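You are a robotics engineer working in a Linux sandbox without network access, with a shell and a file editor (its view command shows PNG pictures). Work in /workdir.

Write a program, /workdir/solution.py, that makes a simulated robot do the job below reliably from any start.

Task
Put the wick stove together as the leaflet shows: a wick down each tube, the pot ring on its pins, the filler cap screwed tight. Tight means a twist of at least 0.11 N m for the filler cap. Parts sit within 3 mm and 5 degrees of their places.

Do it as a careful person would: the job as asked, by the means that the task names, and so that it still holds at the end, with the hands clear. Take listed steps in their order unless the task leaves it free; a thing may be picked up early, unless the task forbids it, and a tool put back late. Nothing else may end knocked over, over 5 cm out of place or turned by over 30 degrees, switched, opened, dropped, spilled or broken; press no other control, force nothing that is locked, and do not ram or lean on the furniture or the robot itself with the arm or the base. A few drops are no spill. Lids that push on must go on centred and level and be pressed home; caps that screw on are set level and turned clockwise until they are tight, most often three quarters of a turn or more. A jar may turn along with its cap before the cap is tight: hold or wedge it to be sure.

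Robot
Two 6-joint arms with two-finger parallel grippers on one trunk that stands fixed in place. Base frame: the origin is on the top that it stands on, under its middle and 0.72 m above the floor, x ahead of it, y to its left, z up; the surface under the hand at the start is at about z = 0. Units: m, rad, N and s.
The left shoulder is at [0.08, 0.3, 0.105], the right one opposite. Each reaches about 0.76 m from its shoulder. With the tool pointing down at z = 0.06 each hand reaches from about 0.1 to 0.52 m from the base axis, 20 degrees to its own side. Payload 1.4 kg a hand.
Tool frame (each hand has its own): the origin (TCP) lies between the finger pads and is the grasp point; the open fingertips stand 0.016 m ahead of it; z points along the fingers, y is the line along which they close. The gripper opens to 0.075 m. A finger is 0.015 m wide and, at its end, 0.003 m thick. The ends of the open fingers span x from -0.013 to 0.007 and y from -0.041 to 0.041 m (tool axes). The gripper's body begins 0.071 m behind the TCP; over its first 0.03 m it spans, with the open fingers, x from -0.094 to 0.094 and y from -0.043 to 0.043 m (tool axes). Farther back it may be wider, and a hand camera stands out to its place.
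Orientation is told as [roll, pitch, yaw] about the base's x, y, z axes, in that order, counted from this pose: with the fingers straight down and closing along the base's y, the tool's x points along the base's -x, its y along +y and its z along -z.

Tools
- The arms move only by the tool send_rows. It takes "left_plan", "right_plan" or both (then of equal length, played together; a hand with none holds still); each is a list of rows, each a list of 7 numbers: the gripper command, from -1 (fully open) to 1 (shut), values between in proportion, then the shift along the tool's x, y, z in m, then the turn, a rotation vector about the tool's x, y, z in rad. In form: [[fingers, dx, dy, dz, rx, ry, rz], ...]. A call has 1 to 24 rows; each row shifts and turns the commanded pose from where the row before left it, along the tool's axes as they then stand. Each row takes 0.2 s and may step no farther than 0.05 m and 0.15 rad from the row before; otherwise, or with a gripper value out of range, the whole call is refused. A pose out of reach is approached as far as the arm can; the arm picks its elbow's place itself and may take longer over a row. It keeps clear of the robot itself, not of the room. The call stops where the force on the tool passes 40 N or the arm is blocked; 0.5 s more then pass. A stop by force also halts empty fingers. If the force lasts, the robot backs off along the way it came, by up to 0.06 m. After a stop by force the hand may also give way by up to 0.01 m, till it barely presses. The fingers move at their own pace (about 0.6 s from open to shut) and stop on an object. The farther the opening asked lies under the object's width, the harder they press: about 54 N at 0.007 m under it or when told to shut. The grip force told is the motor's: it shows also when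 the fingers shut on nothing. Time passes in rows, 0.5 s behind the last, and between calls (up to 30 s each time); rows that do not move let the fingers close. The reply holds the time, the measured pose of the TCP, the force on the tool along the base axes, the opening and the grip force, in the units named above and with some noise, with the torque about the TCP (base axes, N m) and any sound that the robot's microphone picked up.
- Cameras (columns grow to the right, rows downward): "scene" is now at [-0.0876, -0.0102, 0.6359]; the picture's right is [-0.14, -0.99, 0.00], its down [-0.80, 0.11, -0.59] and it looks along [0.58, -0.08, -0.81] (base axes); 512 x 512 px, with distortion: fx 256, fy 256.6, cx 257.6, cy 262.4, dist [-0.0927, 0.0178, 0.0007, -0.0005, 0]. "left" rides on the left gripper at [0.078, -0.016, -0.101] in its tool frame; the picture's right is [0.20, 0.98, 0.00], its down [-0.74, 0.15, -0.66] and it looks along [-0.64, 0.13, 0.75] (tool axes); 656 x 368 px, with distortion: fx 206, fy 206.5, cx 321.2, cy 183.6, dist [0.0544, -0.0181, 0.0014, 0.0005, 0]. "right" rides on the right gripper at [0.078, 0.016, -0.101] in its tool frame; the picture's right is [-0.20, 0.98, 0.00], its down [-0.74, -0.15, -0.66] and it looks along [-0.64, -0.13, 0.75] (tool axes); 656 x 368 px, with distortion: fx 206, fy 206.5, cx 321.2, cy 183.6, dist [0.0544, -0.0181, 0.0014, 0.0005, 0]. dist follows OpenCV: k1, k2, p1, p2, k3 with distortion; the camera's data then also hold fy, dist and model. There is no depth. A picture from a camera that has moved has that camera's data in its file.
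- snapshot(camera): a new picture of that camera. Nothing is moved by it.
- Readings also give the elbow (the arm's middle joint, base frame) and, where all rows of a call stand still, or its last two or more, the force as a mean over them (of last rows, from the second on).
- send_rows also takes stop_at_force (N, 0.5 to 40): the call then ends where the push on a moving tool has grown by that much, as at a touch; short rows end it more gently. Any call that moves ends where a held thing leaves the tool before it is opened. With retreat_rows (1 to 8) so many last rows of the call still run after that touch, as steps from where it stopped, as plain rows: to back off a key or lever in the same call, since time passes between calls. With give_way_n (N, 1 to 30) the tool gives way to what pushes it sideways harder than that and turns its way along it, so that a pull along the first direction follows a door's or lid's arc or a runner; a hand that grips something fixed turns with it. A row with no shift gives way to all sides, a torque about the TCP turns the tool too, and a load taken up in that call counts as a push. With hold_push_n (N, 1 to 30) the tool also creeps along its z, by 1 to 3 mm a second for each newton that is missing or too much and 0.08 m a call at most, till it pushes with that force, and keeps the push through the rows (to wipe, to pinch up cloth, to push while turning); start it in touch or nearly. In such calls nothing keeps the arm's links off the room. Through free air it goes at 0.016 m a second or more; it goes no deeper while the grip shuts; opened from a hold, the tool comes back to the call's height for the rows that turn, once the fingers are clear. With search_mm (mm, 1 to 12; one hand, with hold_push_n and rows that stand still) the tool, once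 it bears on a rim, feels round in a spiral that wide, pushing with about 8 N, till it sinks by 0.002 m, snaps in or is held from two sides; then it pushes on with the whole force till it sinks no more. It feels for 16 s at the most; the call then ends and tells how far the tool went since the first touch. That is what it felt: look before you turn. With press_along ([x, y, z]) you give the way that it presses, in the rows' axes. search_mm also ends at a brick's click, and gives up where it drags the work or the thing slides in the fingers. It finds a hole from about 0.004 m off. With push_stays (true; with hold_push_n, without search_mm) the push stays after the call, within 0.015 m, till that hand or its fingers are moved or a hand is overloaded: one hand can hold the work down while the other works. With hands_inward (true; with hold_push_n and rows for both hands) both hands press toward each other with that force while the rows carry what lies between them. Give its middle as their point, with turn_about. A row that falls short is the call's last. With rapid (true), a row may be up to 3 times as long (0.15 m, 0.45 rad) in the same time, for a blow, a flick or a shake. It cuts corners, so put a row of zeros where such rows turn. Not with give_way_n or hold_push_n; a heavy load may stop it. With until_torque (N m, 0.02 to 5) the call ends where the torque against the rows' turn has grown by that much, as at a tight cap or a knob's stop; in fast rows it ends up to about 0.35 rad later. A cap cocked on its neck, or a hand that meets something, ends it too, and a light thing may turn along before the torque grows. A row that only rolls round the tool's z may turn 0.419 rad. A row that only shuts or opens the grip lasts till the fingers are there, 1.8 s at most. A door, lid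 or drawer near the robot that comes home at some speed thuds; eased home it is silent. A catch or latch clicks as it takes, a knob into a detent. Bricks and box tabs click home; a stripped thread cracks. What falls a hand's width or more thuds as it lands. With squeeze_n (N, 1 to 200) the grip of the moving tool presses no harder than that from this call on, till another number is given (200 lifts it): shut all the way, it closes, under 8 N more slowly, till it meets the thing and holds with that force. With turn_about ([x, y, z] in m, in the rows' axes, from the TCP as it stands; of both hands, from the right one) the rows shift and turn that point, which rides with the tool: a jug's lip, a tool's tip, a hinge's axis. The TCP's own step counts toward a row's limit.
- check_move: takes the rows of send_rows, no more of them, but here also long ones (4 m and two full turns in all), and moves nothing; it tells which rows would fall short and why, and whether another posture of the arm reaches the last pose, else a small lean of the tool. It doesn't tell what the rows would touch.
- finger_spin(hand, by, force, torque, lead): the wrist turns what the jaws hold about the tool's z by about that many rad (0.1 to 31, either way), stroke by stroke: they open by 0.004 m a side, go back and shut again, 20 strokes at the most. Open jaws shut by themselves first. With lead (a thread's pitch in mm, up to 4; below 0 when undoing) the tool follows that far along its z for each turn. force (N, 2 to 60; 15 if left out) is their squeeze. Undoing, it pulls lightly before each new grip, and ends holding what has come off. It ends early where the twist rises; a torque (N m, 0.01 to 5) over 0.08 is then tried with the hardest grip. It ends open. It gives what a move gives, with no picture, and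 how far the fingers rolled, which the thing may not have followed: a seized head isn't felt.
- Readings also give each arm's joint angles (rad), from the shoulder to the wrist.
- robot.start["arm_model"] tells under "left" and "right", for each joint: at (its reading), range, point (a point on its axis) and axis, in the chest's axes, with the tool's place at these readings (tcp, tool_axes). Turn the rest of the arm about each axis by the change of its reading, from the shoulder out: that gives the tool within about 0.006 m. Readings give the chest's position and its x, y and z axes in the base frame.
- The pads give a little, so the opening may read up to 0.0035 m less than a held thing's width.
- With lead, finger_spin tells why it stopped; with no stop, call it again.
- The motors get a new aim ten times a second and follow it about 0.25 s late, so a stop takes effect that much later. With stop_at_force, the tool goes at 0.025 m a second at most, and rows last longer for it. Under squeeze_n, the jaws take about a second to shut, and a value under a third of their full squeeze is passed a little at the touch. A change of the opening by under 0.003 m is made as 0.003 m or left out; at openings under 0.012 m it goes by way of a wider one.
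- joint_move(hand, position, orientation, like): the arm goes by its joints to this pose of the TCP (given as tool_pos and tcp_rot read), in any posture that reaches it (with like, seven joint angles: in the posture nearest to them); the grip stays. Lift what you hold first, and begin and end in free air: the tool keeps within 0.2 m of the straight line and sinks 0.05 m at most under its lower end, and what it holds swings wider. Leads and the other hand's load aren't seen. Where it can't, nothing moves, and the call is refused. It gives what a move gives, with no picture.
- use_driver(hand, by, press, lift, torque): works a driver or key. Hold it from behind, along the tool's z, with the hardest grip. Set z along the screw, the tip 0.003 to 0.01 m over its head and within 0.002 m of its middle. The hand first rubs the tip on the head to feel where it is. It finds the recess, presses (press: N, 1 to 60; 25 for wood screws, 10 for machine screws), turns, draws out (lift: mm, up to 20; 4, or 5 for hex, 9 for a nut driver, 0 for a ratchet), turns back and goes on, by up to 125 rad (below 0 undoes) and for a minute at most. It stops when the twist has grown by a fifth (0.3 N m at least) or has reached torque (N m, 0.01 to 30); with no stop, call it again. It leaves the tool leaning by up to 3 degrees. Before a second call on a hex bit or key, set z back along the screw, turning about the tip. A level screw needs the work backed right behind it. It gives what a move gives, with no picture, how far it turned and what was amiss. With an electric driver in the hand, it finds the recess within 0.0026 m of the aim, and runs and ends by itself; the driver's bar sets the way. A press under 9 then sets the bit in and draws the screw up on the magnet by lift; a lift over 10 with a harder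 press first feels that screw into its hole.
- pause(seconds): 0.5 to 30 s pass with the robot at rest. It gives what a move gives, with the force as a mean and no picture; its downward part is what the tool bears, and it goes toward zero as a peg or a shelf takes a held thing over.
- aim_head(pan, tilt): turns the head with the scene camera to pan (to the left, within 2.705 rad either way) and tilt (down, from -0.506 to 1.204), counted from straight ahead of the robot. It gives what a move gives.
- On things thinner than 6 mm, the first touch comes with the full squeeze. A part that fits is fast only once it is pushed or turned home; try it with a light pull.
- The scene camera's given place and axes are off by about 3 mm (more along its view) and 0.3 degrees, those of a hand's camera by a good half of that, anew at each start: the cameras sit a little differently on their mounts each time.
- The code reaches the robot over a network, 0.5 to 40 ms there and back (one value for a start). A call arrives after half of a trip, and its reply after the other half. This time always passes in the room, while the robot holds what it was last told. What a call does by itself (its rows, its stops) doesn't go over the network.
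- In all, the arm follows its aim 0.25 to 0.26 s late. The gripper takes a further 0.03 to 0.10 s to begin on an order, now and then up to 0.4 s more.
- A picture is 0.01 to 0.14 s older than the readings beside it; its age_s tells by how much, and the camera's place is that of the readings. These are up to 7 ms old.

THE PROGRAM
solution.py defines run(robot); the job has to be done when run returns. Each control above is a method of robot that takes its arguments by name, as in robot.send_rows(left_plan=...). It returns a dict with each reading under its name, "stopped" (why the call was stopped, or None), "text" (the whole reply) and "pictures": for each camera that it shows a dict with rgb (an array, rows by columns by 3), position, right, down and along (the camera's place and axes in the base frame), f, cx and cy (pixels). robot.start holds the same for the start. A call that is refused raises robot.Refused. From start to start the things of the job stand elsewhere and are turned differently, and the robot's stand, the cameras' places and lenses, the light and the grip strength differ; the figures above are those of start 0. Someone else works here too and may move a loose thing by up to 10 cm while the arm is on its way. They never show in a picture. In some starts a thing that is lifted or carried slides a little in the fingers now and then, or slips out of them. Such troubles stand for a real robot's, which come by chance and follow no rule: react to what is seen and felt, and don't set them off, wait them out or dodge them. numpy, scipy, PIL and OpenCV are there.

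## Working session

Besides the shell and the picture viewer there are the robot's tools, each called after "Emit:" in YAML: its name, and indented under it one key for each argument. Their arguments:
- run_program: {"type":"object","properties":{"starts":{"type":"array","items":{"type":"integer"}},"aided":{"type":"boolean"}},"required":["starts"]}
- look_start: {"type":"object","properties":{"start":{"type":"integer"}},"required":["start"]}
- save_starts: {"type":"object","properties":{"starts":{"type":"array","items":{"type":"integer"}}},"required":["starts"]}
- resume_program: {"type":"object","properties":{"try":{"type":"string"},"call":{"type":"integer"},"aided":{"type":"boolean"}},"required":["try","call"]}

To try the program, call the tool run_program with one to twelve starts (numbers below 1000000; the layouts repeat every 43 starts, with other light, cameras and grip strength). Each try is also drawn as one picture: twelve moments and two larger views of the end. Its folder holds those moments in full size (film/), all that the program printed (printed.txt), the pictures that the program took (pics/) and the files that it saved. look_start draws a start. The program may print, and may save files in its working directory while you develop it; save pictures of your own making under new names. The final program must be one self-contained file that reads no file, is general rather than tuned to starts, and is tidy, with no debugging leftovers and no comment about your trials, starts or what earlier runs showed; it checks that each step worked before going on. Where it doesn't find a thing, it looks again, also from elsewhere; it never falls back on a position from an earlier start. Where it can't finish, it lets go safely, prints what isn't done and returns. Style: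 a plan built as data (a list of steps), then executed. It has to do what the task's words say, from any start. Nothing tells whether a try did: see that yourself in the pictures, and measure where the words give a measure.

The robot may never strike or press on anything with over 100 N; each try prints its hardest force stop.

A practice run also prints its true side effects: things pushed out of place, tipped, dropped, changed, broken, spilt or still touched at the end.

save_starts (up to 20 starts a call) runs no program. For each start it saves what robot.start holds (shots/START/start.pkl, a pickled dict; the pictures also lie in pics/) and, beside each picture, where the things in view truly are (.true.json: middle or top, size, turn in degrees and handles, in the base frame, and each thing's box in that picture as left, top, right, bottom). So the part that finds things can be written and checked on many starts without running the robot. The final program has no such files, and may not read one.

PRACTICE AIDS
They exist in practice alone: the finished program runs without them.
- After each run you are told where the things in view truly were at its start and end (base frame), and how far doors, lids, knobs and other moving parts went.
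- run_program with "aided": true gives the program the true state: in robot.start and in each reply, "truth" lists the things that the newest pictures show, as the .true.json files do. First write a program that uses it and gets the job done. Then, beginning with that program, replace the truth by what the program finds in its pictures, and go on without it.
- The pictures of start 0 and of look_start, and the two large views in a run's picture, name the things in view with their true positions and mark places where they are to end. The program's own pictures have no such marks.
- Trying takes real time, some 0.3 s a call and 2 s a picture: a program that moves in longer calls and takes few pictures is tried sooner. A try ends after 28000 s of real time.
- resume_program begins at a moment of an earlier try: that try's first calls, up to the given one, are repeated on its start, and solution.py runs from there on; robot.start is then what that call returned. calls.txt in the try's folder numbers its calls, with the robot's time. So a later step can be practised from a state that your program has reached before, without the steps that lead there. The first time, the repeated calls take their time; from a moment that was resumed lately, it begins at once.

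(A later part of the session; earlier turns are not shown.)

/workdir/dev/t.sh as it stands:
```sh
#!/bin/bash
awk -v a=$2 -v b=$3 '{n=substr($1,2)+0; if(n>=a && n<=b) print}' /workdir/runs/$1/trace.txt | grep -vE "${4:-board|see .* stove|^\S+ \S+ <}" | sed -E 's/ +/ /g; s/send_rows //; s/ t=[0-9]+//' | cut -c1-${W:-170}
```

Emit:
run_program:
  starts: [244,245,246,247,248,250,252,253,254,255,256,257]
  aided: true

```text
start 244: the program ran to its end; ended at 2643 s after 842 calls; force stops 0; side effects: none; picture: runs/030_start244/film.png
truly, at the start (base frame, m): waxed wick middle [0.3, 0.195, 0.044], turned -90.0 degrees; waxed wick middle [0.34, 0.195, 0.044], turned -90.0 degrees; waxed wick middle [0.38, 0.195, 0.044], turned -90.0 degrees; waxed wick middle [0.34, 0.155, 0.044], turned -90.0 degrees; waxed wick middle [0.38, 0.155, 0.044], turned -90.0 degrees; inner sleeve middle [0.447, 0.156, 0.053], turned -15.0 degrees; outer sleeve middle [0.203, 0.262, 0.055], turned -103.0 degrees; wind shield middle [0.505, 0.343, 0.043], turned -3.0 degrees; pot ring middle [0.42, -0.336, 0.039], turned -90.0 degrees; filler cap middle [0.197, -0.234, 0.024], turned 109.0 degrees; wick stove leaflet middle [0.634, -0.283, 0.133], turned -90.0 degrees; stove tank middle [0.315, -0.041, 0.111], turned -90.0 degrees; wick board middle [0.36, -0.03, 0.022], turned -90.0 degrees
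truly, at the end (base frame, m): inner sleeve middle [0.315, -0.02, 0.143], turned -39.0 degrees; outer sleeve middle [0.698, 0.112, 0.05], turned -1.0 degrees; wind shield middle [0.316, -0.02, 0.133], turned -75.0 degrees; flame spreader middle [0.314, -0.02, 0.186], turned 65.0 degrees; pot ring middle [0.42, -0.336, 0.039], turned -90.0 degrees; filler cap middle [0.197, -0.234, 0.024], turned 109.0 degrees; wick stove leaflet middle [0.634, -0.284, 0.133], turned -90.0 degrees; stove tank middle [0.315, -0.04, 0.111], turned -90.0 degrees; wick board middle [0.36, -0.03, 0.022], turned -90.0 degrees
[348 t=575] setback: the left arm stopped: stopped in row 7 (left hand): the held thing left the tool; the commanded pose is now the measured one
[452 t=1023] setback: the outer sleeve isn't to be found
[501 t=1228] setback: the outer sleeve isn't to be found
[548 t=1428] setback: the outer sleeve isn't to be found
[598 t=1630] setback: the outer sleeve isn't to be found
[644 t=1827] setback: the outer sleeve isn't to be found
[690 t=2022] setback: the outer sleeve isn't to be found
[739 t=2222] setback: the outer sleeve isn't to be found
[787 t=2431] setback: the outer sleeve isn't to be found
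[840 t=2639] setback: the outer sleeve isn't to be found
[842 t=2643] not done: outer sleeve, pot ring, filler cap
[842 t=2643] finished; cpu 1305

start 245: the program ran to its end; ended at 870 s after 525 calls; force stops 0; side effects: none; picture: runs/030_start245/film.png
truly, at the start (base frame, m): waxed wick middle [0.3, 0.195, 0.044], turned -90.0 degrees; waxed wick middle [0.34, 0.195, 0.044], turned -90.0 degrees; waxed wick middle [0.38, 0.195, 0.044], turned -90.0 degrees; waxed wick middle [0.3, 0.155, 0.044], turned -90.0 degrees; waxed wick middle [0.34, 0.155, 0.044], turned -90.0 degrees; waxed wick middle [0.38, 0.155, 0.044], turned -90.0 degrees; inner sleeve middle [0.47, -0.045, 0.053], turned 98.0 degrees; outer sleeve middle [0.238, 0.358, 0.055], turned -76.0 degrees; wind shield middle [0.512, 0.347, 0.043], turned 144.0 degrees; flame spreader middle [0.25, -0.331, 0.028], turned -144.0 degrees; pot ring middle [0.42, -0.336, 0.039], turned -90.0 degrees; filler cap middle [0.298, -0.453, 0.024], turned -115.0 degrees; wick stove leaflet middle [0.628, -0.29, 0.133], turned -90.0 degrees; stove tank middle [0.315, -0.041, 0.111], turned -90.0 degrees; wick board middle [0.36, -0.03, 0.022], turned -90.0 degrees
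truly, at the end (base frame, m): inner sleeve middle [0.315, -0.021, 0.143], turned 110.0 degrees; outer sleeve middle [0.315, -0.021, 0.145], turned -112.0 degrees; wind shield middle [0.315, -0.022, 0.133], turned 70.0 degrees; flame spreader middle [0.314, -0.02, 0.186], turned -48.0 degrees; pot ring middle [0.307, -0.025, 0.207], turned 29.0 degrees; filler cap middle [0.313, -0.149, 0.082], turned 23.0 degrees; wick stove leaflet middle [0.628, -0.29, 0.133], turned -90.0 degrees; stove tank middle [0.315, -0.041, 0.111], turned -91.0 degrees; wick board middle [0.36, -0.03, 0.022], turned -90.0 degrees
[519 t=861] twist on the cap: 0.68 N m
[525 t=870] the stove is put together
[525 t=870] finished; cpu 225

start 246: the program ran to its end; ended at 820 s after 503 calls; force stops 0; side effects: none; picture: runs/030_start246/film.png
truly, at the start (base frame, m): waxed wick middle [0.3, 0.195, 0.044], turned -90.0 degrees; waxed wick middle [0.34, 0.195, 0.044], turned -90.0 degrees; waxed wick middle [0.38, 0.195, 0.044], turned -90.0 degrees; waxed wick middle [0.34, 0.155, 0.044], turned -90.0 degrees; waxed wick middle [0.38, 0.155, 0.044], turned -90.0 degrees; inner sleeve middle [0.523, 0.092, 0.053], turned -173.0 degrees; outer sleeve middle [0.29, 0.285, 0.055], turned 149.0 degrees; wind shield middle [0.524, 0.329, 0.043], turned 23.0 degrees; flame spreader middle [0.204, -0.34, 0.028], turned -18.0 degrees; pot ring middle [0.42, -0.336, 0.039], turned -90.0 degrees; wick stove leaflet middle [0.628, -0.29, 0.133], turned -90.0 degrees; stove tank middle [0.315, -0.041, 0.111], turned -90.0 degrees; wick board middle [0.36, -0.03, 0.022], turned -90.0 degrees
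truly, at the end (base frame, m): inner sleeve middle [0.315, -0.02, 0.143], turned 162.0 degrees; outer sleeve middle [0.314, -0.02, 0.145], turned 135.0 degrees; wind shield middle [0.316, -0.02, 0.133], turned -63.0 degrees; flame spreader middle [0.315, -0.02, 0.186], turned 89.0 degrees; pot ring middle [0.307, -0.025, 0.207], turned 29.0 degrees; filler cap middle [0.312, -0.148, 0.082], turned 11.0 degrees; wick stove leaflet middle [0.628, -0.29, 0.133], turned -90.0 degrees; stove tank middle [0.315, -0.041, 0.111], turned -91.0 degrees; wick board middle [0.36, -0.03, 0.022], turned -90.0 degrees
[497 t=812] twist on the cap: 0.75 N m
[503 t=820] the stove is put together
[503 t=820] finished; cpu 203

start 247: the program ran to its end; ended at 947 s after 539 calls; force stops 0; side effects: none; picture: runs/030_start247/film.png
truly, at the start (base frame, m): waxed wick middle [0.3, 0.195, 0.044], turned -90.0 degrees; waxed wick middle [0.34, 0.195, 0.044], turned -90.0 degrees; waxed wick middle [0.38, 0.195, 0.044], turned -90.0 degrees; waxed wick middle [0.3, 0.155, 0.044], turned -90.0 degrees; waxed wick middle [0.34, 0.155, 0.044], turned -90.0 degrees; waxed wick middle [0.38, 0.155, 0.044], turned -90.0 degrees; inner sleeve middle [0.517, 0.135, 0.053], turned -136.0 degrees; outer sleeve middle [0.256, 0.309, 0.055], turned 71.0 degrees; wind shield middle [0.541, 0.313, 0.04], turned -61.0 degrees; pot ring middle [0.42, -0.336, 0.039], turned -90.0 degrees; filler cap middle [0.234, -0.207, 0.024], turned -85.0 degrees; wick stove leaflet middle [0.628, -0.29, 0.133], turned -90.0 degrees; stove tank middle [0.315, -0.041, 0.111], turned -90.0 degrees; wick board middle [0.36, -0.03, 0.022], turned -90.0 degrees
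truly, at the end (base frame, m): inner sleeve middle [0.314, -0.021, 0.143], turned -162.0 degrees; outer sleeve middle [0.316, -0.02, 0.145], turned 17.0 degrees; wind shield middle [0.315, -0.02, 0.133], turned -134.0 degrees; flame spreader middle [0.314, -0.021, 0.186], turned -55.0 degrees; pot ring middle [0.306, -0.025, 0.207], turned 30.0 degrees; filler cap middle [0.314, -0.148, 0.082], turned -54.0 degrees; wick stove leaflet middle [0.628, -0.29, 0.133], turned -90.0 degrees; stove tank middle [0.315, -0.041, 0.111], turned -90.0 degrees; wick board middle [0.36, -0.03, 0.022], turned -90.0 degrees
[339 t=614] setback: the outer sleeve isn't where it was
[533 t=939] twist on the cap: 0.66 N m
[539 t=947] the stove is put together
[539 t=947] finished; cpu 255

start 248: the program ran to its end; ended at 1016 s after 549 calls; force stops 0; side effects: none; picture: runs/030_start248/film.png
truly, at the start (base frame, m): waxed wick middle [0.3, 0.295, 0.044], turned -90.0 degrees; waxed wick middle [0.34, 0.295, 0.044], turned -90.0 degrees; waxed wick middle [0.38, 0.295, 0.044], turned -90.0 degrees; waxed wick middle [0.3, 0.255, 0.044], turned -90.0 degrees; waxed wick middle [0.34, 0.255, 0.044], turned -90.0 degrees; waxed wick middle [0.38, 0.255, 0.044], turned -90.0 degrees; inner sleeve middle [0.5, 0.255, 0.053], turned -24.0 degrees; outer sleeve middle [0.267, 0.37, 0.055], turned -90.0 degrees; wind shield middle [0.467, 0.455, 0.043], turned 17.0 degrees; flame spreader middle [0.168, -0.175, 0.016], turned -71.0 degrees; pot ring middle [0.42, -0.236, 0.039], turned -90.0 degrees; filler cap middle [0.277, -0.311, 0.024], turned 38.0 degrees; wick board middle [0.36, 0.07, 0.022], turned -90.0 degrees; stove tank middle [0.315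, 0.059, 0.111], turned -90.0 degrees; wick stove leaflet middle [0.628, -0.19, 0.133], turned -90.0 degrees
truly, at the end (base frame, m): inner sleeve middle [0.315, 0.08, 0.143], turned -86.0 degrees; outer sleeve middle [0.316, 0.079, 0.145], turned -126.0 degrees; wind shield middle [0.315, 0.08, 0.133], turned -40.0 degrees; flame spreader middle [0.314, 0.08, 0.186], turned -2.0 degrees; pot ring middle [0.315, 0.089, 0.207], turned -90.0 degrees; filler cap middle [0.316, -0.048, 0.082], turned -176.0 degrees; stove tank middle [0.315, 0.059, 0.111], turned -90.0 degrees; wick board middle [0.36, 0.07, 0.022], turned -90.0 degrees; wick stove leaflet middle [0.628, -0.19, 0.133], turned -90.0 degrees
[48 t=186] setback: the left arm has no place to go to
[246 t=514] setback: the inner sleeve isn't where it was
[543 t=1008] twist on the cap: 0.52 N m
[549 t=1016] the stove is put together
[549 t=1016] finished; cpu 311

start 250: the program ran to its end; ended at 854 s after 513 calls; force stops 0; side effects: none; picture: runs/030_start250/film.png
truly, at the start (base frame, m): waxed wick middle [0.3, 0.295, 0.044], turned -90.0 degrees; waxed wick middle [0.34, 0.295, 0.044], turned -90.0 degrees; waxed wick middle [0.38, 0.295, 0.044], turned -90.0 degrees; waxed wick middle [0.3, 0.255, 0.044], turned -90.0 degrees; waxed wick middle [0.34, 0.255, 0.044], turned -90.0 degrees; waxed wick middle [0.38, 0.255, 0.044], turned -90.0 degrees; inner sleeve middle [0.495, 0.277, 0.053], turned 101.0 degrees; outer sleeve middle [0.208, 0.427, 0.055], turned 119.0 degrees; wind shield middle [0.509, 0.152, 0.043], turned 82.0 degrees; flame spreader middle [0.23, -0.211, 0.028], turned -84.0 degrees; pot ring middle [0.42, -0.236, 0.039], turned -90.0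 degrees; filler cap middle [0.2, -0.11, 0.024], turned -161.0 degrees; wick board middle [0.36, 0.07, 0.022], turned -90.0 degrees; stove tank middle [0.315, 0.059, 0.111], turned -90.0 degrees; wick stove leaflet middle [0.628, -0.19, 0.133], turned -90.0 degrees
truly, at the end (base frame, m): inner sleeve middle [0.315, 0.08, 0.143], turned 65.0 degrees; outer sleeve middle [0.316, 0.079, 0.145], turned 70.0 degrees; wind shield middle [0.315, 0.08, 0.133], turned 35.0 degrees; flame spreader middle [0.315, 0.08, 0.186], turned -49.0 degrees; pot ring middle [0.315, 0.09, 0.207], turned -90.0 degrees; filler cap middle [0.315, -0.048, 0.082], turned 128.0 degrees; stove tank middle [0.315, 0.059, 0.111], turned -90.0 degrees; wick board middle [0.36, 0.07, 0.022], turned -90.0 degrees; wick stove leaflet middle [0.628, -0.19, 0.133], turned -90.0 degrees
[507 t=845] twist on the cap: 0.79 N m
[513 t=854] the stove is put together
[513 t=854] finished; cpu 232

start 252: the program ran to its end; ended at 838 s after 500 calls; force stops 0; side effects: none; picture: runs/030_start252/film.png
truly, at the start (base frame, m): waxed wick middle [0.34, 0.195, 0.044], turned -90.0 degrees; waxed wick middle [0.38, 0.195, 0.044], turned -90.0 degrees; waxed wick middle [0.34, 0.155, 0.044], turned -90.0 degrees; waxed wick middle [0.38, 0.155, 0.044], turned -90.0 degrees; inner sleeve middle [0.481, 0.035, 0.053], turned -40.0 degrees; outer sleeve middle [0.236, 0.324, 0.055], turned -107.0 degrees; wind shield middle [0.448, 0.315, 0.043], turned -90.0 degrees; flame spreader middle [0.237, -0.298, 0.028], turned -100.0 degrees; pot ring middle [0.42, -0.336, 0.039], turned -90.0 degrees; filler cap middle [0.284, -0.415, 0.024], turned 58.0 degrees; wick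 stove leaflet middle [0.628, -0.29, 0.133], turned -90.0 degrees; stove tank middle [0.315, -0.041, 0.111], turned -90.0 degrees; wick board middle [0.36, -0.03, 0.022], turned -90.0 degrees
truly, at the end (base frame, m): inner sleeve middle [0.314, -0.02, 0.143], turned -56.0 degrees; outer sleeve middle [0.315, -0.02, 0.145], turned -133.0 degrees; wind shield middle [0.315, -0.021, 0.133], turned -177.0 degrees; flame spreader middle [0.314, -0.02, 0.186], turned -17.0 degrees; pot ring middle [0.307, -0.025, 0.207], turned 30.0 degrees; filler cap middle [0.315, -0.148, 0.082], turned 167.0 degrees; wick stove leaflet middle [0.628, -0.29, 0.133], turned -90.0 degrees; stove tank middle [0.315, -0.041, 0.111], turned -90.0 degrees; wick board middle [0.36, -0.03, 0.022], turned -90.0 degrees
[494 t=829] twist on the cap: 0.35 N m
[500 t=838] the stove is put together
[500 t=838] finished; cpu 217

start 253: the program ran to its end; ended at 914 s after 516 calls; force stops 0; side effects: none; picture: runs/030_start253/film.png
truly, at the start (base frame, m): waxed wick middle [0.3, 0.295, 0.044], turned -90.0 degrees; waxed wick middle [0.34, 0.295, 0.044], turned -90.0 degrees; waxed wick middle [0.38, 0.295, 0.044], turned -90.0 degrees; waxed wick middle [0.3, 0.255, 0.044], turned -90.0 degrees; waxed wick middle [0.34, 0.255, 0.044], turned -90.0 degrees; waxed wick middle [0.38, 0.255, 0.044], turned -90.0 degrees; inner sleeve middle [0.481, 0.098, 0.053], turned -153.0 degrees; outer sleeve middle [0.313, 0.389, 0.055], turned -64.0 degrees; wind shield middle [0.538, 0.431, 0.04], turned 11.0 degrees; flame spreader middle [0.265, -0.16, 0.028], turned -94.0 degrees; pot ring middle [0.42, -0.236, 0.039], turned -90.0 degrees; filler cap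 middle [0.226, -0.34, 0.024], turned -88.0 degrees; wick board middle [0.36, 0.07, 0.022], turned -90.0 degrees; stove tank middle [0.315, 0.059, 0.111], turned -90.0 degrees; wick stove leaflet middle [0.628, -0.19, 0.133], turned -90.0 degrees
truly, at the end (base frame, m): inner sleeve middle [0.315, 0.08, 0.143], turned -141.0 degrees; outer sleeve middle [0.315, 0.08, 0.145], turned -135.0 degrees; wind shield middle [0.316, 0.079, 0.133], turned -73.0 degrees; flame spreader middle [0.314, 0.08, 0.186], turned -70.0 degrees; pot ring middle [0.315, 0.09, 0.207], turned -90.0 degrees; filler cap middle [0.315, -0.048, 0.082], turned 105.0 degrees; stove tank middle [0.315, 0.06, 0.111], turned -90.0 degrees; wick board middle [0.36, 0.07, 0.022], turned -90.0 degrees; wick stove leaflet middle [0.628, -0.19, 0.133], turned -90.0 degrees
[510 t=905] twist on the cap: 0.36 N m
[516 t=914] the stove is put together
[516 t=914] finished; cpu 269

start 254: the program ran to its end; ended at 878 s after 504 calls; force stops 0; side effects: none; picture: runs/030_start254/film.png
truly, at the start (base frame, m): waxed wick middle [0.3, 0.295, 0.044], turned -90.0 degrees; waxed wick middle [0.34, 0.295, 0.044], turned -90.0 degrees; waxed wick middle [0.38, 0.295, 0.044], turned -90.0 degrees; waxed wick middle [0.3, 0.255, 0.044], turned -90.0 degrees; waxed wick middle [0.34, 0.255, 0.044], turned -90.0 degrees; waxed wick middle [0.38, 0.255, 0.044], turned -90.0 degrees; inner sleeve middle [0.47, 0.037, 0.053], turned 167.0 degrees; outer sleeve middle [0.278, 0.423, 0.055], turned -23.0 degrees; wind shield middle [0.541, 0.231, 0.04], turned -73.0 degrees; flame spreader middle [0.186, -0.176, 0.024], turned -143.0 degrees; pot ring middle [0.42, -0.236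, 0.039], turned -90.0 degrees; filler cap middle [0.28, -0.103, 0.024], turned 84.0 degrees; wick board middle [0.36, 0.07, 0.022], turned -90.0 degrees; stove tank middle [0.315, 0.059, 0.111], turned -90.0 degrees; wick stove leaflet middle [0.63, -0.199, 0.133], turned -91.0 degrees
truly, at the end (base frame, m): inner sleeve middle [0.315, 0.08, 0.143], turned 171.0 degrees; outer sleeve middle [0.316, 0.08, 0.145], turned -83.0 degrees; wind shield middle [0.315, 0.08, 0.133], turned -133.0 degrees; flame spreader middle [0.315, 0.079, 0.186], turned -39.0 degrees; pot ring middle [0.315, 0.089, 0.207], turned -90.0 degrees; filler cap middle [0.315, -0.048, 0.082], turned -170.0 degrees; stove tank middle [0.315, 0.059, 0.111], turned -90.0 degrees; wick board middle [0.36, 0.07, 0.022], turned -90.0 degrees; wick stove leaflet middle [0.63, -0.199, 0.133], turned -91.0 degrees
[498 t=868] twist on the cap: 0.58 N m
[504 t=878] the stove is put together
[504 t=878] finished; cpu 254

start 255: the program ran to its end; ended at 997 s after 588 calls; force stops 0; side effects: none; picture: runs/030_start255/film.png
truly, at the start (base frame, m): waxed wick middle [0.34, 0.195, 0.044], turned -90.0 degrees; waxed wick middle [0.38, 0.195, 0.044], turned -90.0 degrees; waxed wick middle [0.34, 0.155, 0.044], turned -90.0 degrees; waxed wick middle [0.38, 0.155, 0.044], turned -90.0 degrees; inner sleeve middle [0.466, 0.051, 0.053], turned 84.0 degrees; outer sleeve middle [0.282, 0.351, 0.055], turned -78.0 degrees; wind shield middle [0.499, 0.213, 0.043], turned -167.0 degrees; flame spreader middle [0.209, -0.368, 0.028], turned -153.0 degrees; pot ring middle [0.42, -0.336, 0.039], turned -90.0 degrees; filler cap middle [0.3, -0.386, 0.024],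 turned 76.0 degrees; wick stove leaflet middle [0.628, -0.29, 0.133], turned -90.0 degrees; stove tank middle [0.315, -0.041, 0.111], turned -90.0 degrees; wick board middle [0.36, -0.03, 0.022], turned -90.0 degrees
truly, at the end (base frame, m): inner sleeve middle [0.314, -0.021, 0.143], turned 73.0 degrees; outer sleeve middle [0.314, -0.021, 0.145], turned 168.0 degrees; wind shield middle [0.315, -0.021, 0.133], turned 131.0 degrees; flame spreader middle [0.314, -0.021, 0.186], turned -136.0 degrees; pot ring middle [0.306, -0.025, 0.207], turned 30.0 degrees; filler cap middle [0.313, -0.148, 0.082], turned -158.0 degrees; wick stove leaflet middle [0.628, -0.29, 0.133], turned -90.0 degrees; stove tank middle [0.314, -0.041, 0.111], turned -91.0 degrees; wick board middle [0.36, -0.03, 0.022], turned -90.0 degrees
[258 t=463] setback: the flame spreader isn't where it was
[340 t=597] setback: the left arm stopped: stopped in row 6 (left hand): the held thing left the tool; the commanded pose is now the measured one
[582 t=988] twist on the cap: 0.40 N m
[588 t=997] the stove is put together
[588 t=997] finished; cpu 280

start 256: the program ran to its end; ended at 908 s after 514 calls; force stops 0; side effects: none; picture: runs/030_start256/film.png
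truly, at the start (base frame, m): waxed wick middle [0.3, 0.295, 0.044], turned -90.0 degrees; waxed wick middle [0.34, 0.295, 0.044], turned -90.0 degrees; waxed wick middle [0.38, 0.295, 0.044], turned -90.0 degrees; waxed wick middle [0.3, 0.255, 0.044], turned -90.0 degrees; waxed wick middle [0.34, 0.255, 0.044], turned -90.0 degrees; waxed wick middle [0.38, 0.255, 0.044], turned -90.0 degrees; inner sleeve middle [0.329, 0.465, 0.053], turned -8.0 degrees; outer sleeve middle [0.196, 0.324, 0.055], turned 0.0 degrees; wind shield middle [0.543, 0.406, 0.04], turned 80.0 degrees; flame spreader middle [0.252, -0.237, 0.028], turned -90.0 degrees; pot ring middle [0.42, -0.236, 0.039], turned -90.0 degrees; filler cap middle [0.284, -0.314, 0.024], turned -36.0 degrees; stove tank middle [0.315, 0.059, 0.111], turned -90.0 degrees; wick board middle [0.36, 0.07, 0.022], turned -90.0 degrees; wick stove leaflet middle [0.628, -0.19, 0.133], turned -90.0 degrees
truly, at the end (base frame, m): inner sleeve middle [0.315, 0.079, 0.143], turned -80.0 degrees; outer sleeve middle [0.315, 0.079, 0.145], turned -82.0 degrees; wind shield middle [0.315, 0.08, 0.133], turned -6.0 degrees; flame spreader middle [0.314, 0.08, 0.186], turned -100.0 degrees; pot ring middle [0.315, 0.089, 0.207], turned -90.0 degrees; filler cap middle [0.316, -0.048, 0.082], turned 156.0 degrees; stove tank middle [0.315, 0.059, 0.111], turned -90.0 degrees; wick board middle [0.36, 0.07, 0.022], turned -90.0 degrees; wick stove leaflet middle [0.628, -0.19, 0.133], turned -90.0 degrees
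[508 t=898] twist on the cap: 0.48 N m
[514 t=908] the stove is put together
[514 t=908] finished; cpu 256

start 257: the program ran to its end; ended at 978 s after 581 calls; force stops 0; side effects: none; picture: runs/030_start257/film.png
truly, at the start (base frame, m): waxed wick middle [0.25, 0.145, 0.044], turned -90.0 degrees; waxed wick middle [0.29, 0.145, 0.044], turned -90.0 degrees; waxed wick middle [0.33, 0.145, 0.044], turned -90.0 degrees; waxed wick middle [0.25, 0.105, 0.044], turned -90.0 degrees; waxed wick middle [0.29, 0.105, 0.044], turned -90.0 degrees; waxed wick middle [0.33, 0.105, 0.044], turned -90.0 degrees; inner sleeve middle [0.266, 0.23, 0.053], turned -91.0 degrees; outer sleeve middle [0.122, 0.14, 0.051], turned -55.0 degrees; wind shield middle [0.437, 0.282, 0.043], turned -126.0 degrees; flame spreader middle [0.202, -0.384, 0.028], turned -33.0 degrees; pot ring middle [0.37, -0.386, 0.039], turned -90.0 degrees; filler cap middle [0.215, -0.503, 0.024], turned -2.0 degrees; wick stove leaflet middle [0.578, -0.34, 0.133], turned -90.0 degrees; wick board middle [0.31, -0.08, 0.022], turned -90.0 degrees; stove tank middle [0.265, -0.091, 0.111], turned -90.0 degrees
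truly, at the end (base frame, m): inner sleeve middle [0.265, -0.07, 0.143], turned -151.0 degrees; outer sleeve middle [0.265, -0.07, 0.145], turned 6.0 degrees; wind shield middle [0.266, -0.07, 0.133], turned 161.0 degrees; flame spreader middle [0.265, -0.07, 0.186], turned 87.0 degrees; pot ring middle [0.258, -0.074, 0.207], turned 30.0 degrees; filler cap middle [0.265, -0.198, 0.082], turned 137.0 degrees; wick stove leaflet middle [0.578, -0.34, 0.133], turned -90.0 degrees; stove tank middle [0.265, -0.091, 0.111], turned -90.0 degrees; wick board middle [0.31, -0.08, 0.022], turned -90.0 degrees
[575 t=970] twist on the cap: 0.54 N m
[581 t=978] the stove is put together
[581 t=978] finished; cpu 256
```

```bash
cd /workdir; ls; wc -l src/*.py; W=220 dev/t.sh 030_start244 335 400
```

```text
dev
pics
runs
shots
solution.py
src
start0
tab.py
view
   111 src/a_geometry.py
   174 src/b_shapes.py
   109 src/c_things.py
   119 src/d_arm.py
   157 src/e_vision.py
   114 src/f_belief.py
   179 src/g_hand.py
   118 src/h_bench.py
   245 src/i_planning.py
   219 src/j_finding.py
   360 src/k_skills.py
    16 src/l_plan.py
   173 src/m_run.py
  2094 total
[335] candidate outer sleeve: ev 97 wit 1 at [0.203 0.262 0.056] tilt 0 looks 1
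[336] left rows=17 p=[0.2497 0.2038 0.1774] F=[1.1, 0.1, 1.3] T=[-0.01, 0.04, 0.0] w=0.0177 g=0.0 
[337] candidate outer sleeve: ev 191 wit 2 at [0.203 0.262 0.056] tilt 0 looks 2
[337] off_seat outer sleeve: side 304.1 up -90.4 tilt 0.0
[337] > post_watch outer sleeve outer sleeve 
[338] right rows=9 p=[ 0.3059 -0.1667 0.1888] F=[0.3, -0.5, 0.9] T=[-0.02, -0.02, 0.0] w=0.0299 g=0.1 
[338] move outer sleeve left cost 3.1 lean 40 grip (0, 0.0494, np.float64(0.0692)) from [0.203 0.262 0.056] tilt 0
[338] > take outer sleeve 
[339] left rows=2 p=[0.2496 0.2038 0.1771] F=[0.9, 0.0, 0.8] T=[0.02, 0.01, 0.01] w=0.0177 g=0.0 
[340] left rows=23 p=[0.24 0.3025 0.141 ] F=[-0.5, -0.6, 1.3] T=[0.03, 0.01, 0.07] w=0.0177 g=0.0 
[341] see left outer sleeve: True 0.72/158 0.72/158 moved 0.3mm 0.0deg | err [-0.3 1.5 1.2] tilt 0/0 z [0.015, 0.095]
[342] left rows=4 p=[0.2371 0.3015 0.1199] F=[-0.3, 1.3, 1.1] T=[-0.05, 0.02, -0.02] w=0.0177 g=0.0 
[343] see left outer sleeve: True 0.72/153 0.72/153 moved 0.2mm 0.1deg | err [-0.3 1.7 1.2] tilt 0/0 z [0.015, 0.095]
[344] left rows=5 p=[0.2376 0.3008 0.0899] F=[0.9, 1.4, 0.8] T=[0.01, 0.01, 0.02] w=0.0177 g=0.1 
[345] left rows=4 p=[0.238 0.3011 0.0902] F=[1.0, 1.0, 0.8] T=[0.04, 0.06, 0.01] w=0.0037 g=52.0 {'squeeze_n': 50} 
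[346] left rows=7 p=[0.238 0.3019 0.1347] F=[-0.4, 0.1, -3.1] T=[0.05, -0.08, -0.01] w=0.0037 g=52.0 
[347] see left outer sleeve: True 0.70/140 0.71/140 moved 1.1mm 0.2deg | err [-0.6 0.9 0.5] tilt 0/0 z [0.06, 0.14]
[347] > set_down outer sleeve outer sleeve 
[348] left rows=19 p=[0.2997 0.2166 0.2577] F=[0.0, -0.2, -0.5] T=[0.06, -0.01, -0.02] w=0.0 g=39.9 stopped in row 7 (left hand): the held thing left the tool; the commanded pose is now the measured one ['stopped in row 
[348] setback: the left arm stopped: stopped in row 7 (left hand): the held thing left the tool; the commanded pose is now the measured one
[348] > recover 
[349] left rows=2 p=[0.2997 0.2168 0.2577] F=[-0.5, -0.2, -0.5] T=[-0.04, 0.0, 0.0] w=0.018 g=0.1 
[350] > review 
[350] > find 
[350] candidate outer sleeve: ev 0 wit 0 at [0.26 0.188 0.219] tilt 4 looks 0
[351] left rows=16 p=[0.2029 0.1756 0.328 ] F=[-0.4, 0.5, 1.0] T=[0.03, -0.01, -0.01] w=0.018 g=0.2 
[352] candidate outer sleeve: ev -53 wit 0 at [0.261 0.188 0.219] tilt 4 looks 1
[353] candidate outer sleeve: ev 9 wit 0 at [ 0.364 -0.324 0.075] tilt 24 looks 2
[354] right rows=12 p=[ 0.2769 -0.3681 0.1728] F=[1.6, 0.0, 1.1] T=[0.01, -0.01, -0.02] w=0.0299 g=0.0 
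[355] candidate outer sleeve: ev -11 wit 0 at [ 0.375 -0.326 0.078] tilt 29 looks 3
[356] right rows=24 p=[0.1998 0.0721 0.2213] F=[0.9, -1.0, -2.5] T=[0.01, 0.0, 0.06] w=0.0299 g=0.0 
[357] candidate outer sleeve: ev -10 wit 0 at [ 0.375 -0.326 0.078] tilt 29 looks 4
[358] left rows=21 p=[0.2226 0.3232 0.1909] F=[0.5, -1.0, 1.4] T=[-0.01, -0.02, 0.03] w=0.018 g=0.2 
[359] candidate outer sleeve: ev -13 wit 0 at [ 0.375 -0.326 0.078] tilt 29 looks 5
[360] right rows=18 p=[ 0.3742 -0.1536 0.2456] F=[-1.3, 1.4, -0.2] T=[0.01, -0.03, -0.02] w=0.0299 g=0.1 
[361] candidate outer sleeve: ev -19 wit 0 at [ 0.375 -0.326 0.078] tilt 29 looks 6
[362] right rows=22 p=[ 0.2911 -0.2993 0.1876] F=[0.7, -0.1, -0.2] T=[0.01, 0.01, 0.0] w=0.0299 g=0.1 
[363] candidate outer sleeve: ev -30 wit 0 at [0.29 0.159 0.099] tilt 81 looks 7
[364] left rows=15 p=[0.4647 0.2175 0.1723] F=[-1.7, 0.2, 0.1] T=[-0.01, 0.06, 0.0] w=0.018 g=0.0 
[365] candidate outer sleeve: ev -36 wit 0 at [0.29 0.159 0.099] tilt 81 looks 8
[366] left rows=17 p=[0.4827 0.0716 0.1868] F=[-6.3, 0.1, -2.5] T=[0.03, -0.06, 0.04] w=0.018 g=0.0 
[367] candidate outer sleeve: ev -37 wit 0 at [0.29 0.159 0.099] tilt 81 looks 9
[368] left rows=22 p=[0.1282 0.0778 0.1703] F=[2.7, -1.2, 1.9] T=[0.03, 0.03, -0.03] w=0.018 g=0.0 
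[369] candidate outer sleeve: ev 35 wit 1 at [0.678 0.112 0.058] tilt 91 looks 10
[370] right rows=20 p=[0.6038 0.1007 0.234 ] F=[-3.7, -2.9, -2.5] T=[0.01, 0.01, 0.05] w=0.0299 g=0.1 
[371] candidate outer sleeve: ev 77 wit 1 at [0.69 0.111 0.055] tilt 90 looks 11
[372] left rows=24 p=[0.4885 0.1712 0.2763] F=[-1.5, -0.3, -1.7] T=[0.01, 0.03, 0.0] w=0.018 g=0.0 
[373] left rows=10 p=[0.6409 0.2319 0.191 ] F=[-4.3, 0.7, -1.6] T=[0.0, -0.02, 0.0] w=0.018 g=0.0 
[374] candidate outer sleeve: ev -55 wit 0 at [ 0.369 -0.327 0.078] tilt 30 looks 12
[375] right rows=21 p=[ 0.5825 -0.3909 0.1768] F=[0.6, -0.6, 0.4] T=[0.01, 0.02, -0.02] w=0.0299 g=0.0 
[376] candidate outer sleeve: ev -58 wit 0 at [0.29 0.159 0.099] tilt 81 looks 13
[377] left rows=20 p=[0.4854 0.3863 0.1602] F=[5.6, 0.8, 2.1] T=[-0.01, 0.06, -0.02] w=0.018 g=0.1 
[378] candidate outer sleeve: ev -56 wit 0 at [0.29 0.159 0.099] tilt 81 looks 14
[379] right rows=16 p=[ 0.2432 -0.38 0.1845] F=[1.6, 0.0, 0.5] T=[-0.03, -0.01, 0.03] w=0.0299 g=0.1 
[380] candidate outer sleeve: ev -58 wit 0 at [0.29 0.159 0.099] tilt 81 looks 15
[381] left rows=24 p=[0.0778 0.4576 0.1713] F=[-0.4, 0.7, -0.8] T=[0.01, 0.0, -0.03] w=0.018 g=0.0 
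[382] candidate outer sleeve: ev -82 wit 0 at [0.678 0.123 0.056] tilt 91 looks 16
[383] right rows=17 p=[ 0.2643 -0.0278 0.2708] F=[0.2, -0.7, 0.2] T=[0.0, 0.0, 0.0] w=0.0299 g=0.1 
[384] candidate outer sleeve: ev -96 wit 0 at [0.29 0.159 0.099] tilt 81 looks 17
[385] right rows=18 p=[ 0.5647 -0.256 0.1767] F=[-5.7, -3.3, -4.0] T=[0.02, -0.05, -0.01] w=0.0299 g=0.0 
[386] candidate outer sleeve: ev -100 wit 0 at [0.29 0.159 0.099] tilt 81 looks 18
[387] right rows=18 p=[ 0.1903 -0.1819 0.1756] F=[0.7, 0.6, 0.9] T=[-0.01, 0.0, 0.0] w=0.0299 g=0.0 
[388] candidate outer sleeve: ev -106 wit 0 at [0.29 0.159 0.099] tilt 81 looks 19
[389] right rows=19 p=[ 0.4839 -0.0176 0.196 ] F=[-1.0, -0.8, -0.6] T=[0.03, -0.01, 0.02] w=0.0299 g=0.1 
[390] candidate outer sleeve: ev -112 wit 0 at [0.29 0.159 0.099] tilt 81 looks 20
[391] right rows=15 p=[ 0.4703 -0.3682 0.1883] F=[1.8, 0.2, 0.6] T=[-0.03, 0.01, -0.03] w=0.0299 g=0.1 
[392] candidate outer sleeve: ev -105 wit 0 at [0.29 0.159 0.099] tilt 81 looks 21
[393] right rows=13 p=[ 0.1937 -0.3358 0.1804] F=[-0.1, 0.8, 1.2] T=[0.01, 0.0, -0.05] w=0.0299 g=0.2 
[395] left rows=24 p=[0.4308 0.197 0.2542] F=[0.0, 0.4, -0.3] T=[-0.01, 0.06, -0.09] w=0.018 g=0.0 
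[396] left rows=7 p=[0.4063 0.0327 0.2538] F=[-0.4, 1.0, -0.4] T=[0.02, -0.03, 0.0] w=0.018 g=0.1 
[398] right rows=13 p=[ 0.2889 -0.094 0.2607] F=[0.0, 0.0, 0.3] T=[-0.01, -0.03, 0.01] w=0.0299 g=0.2 
```

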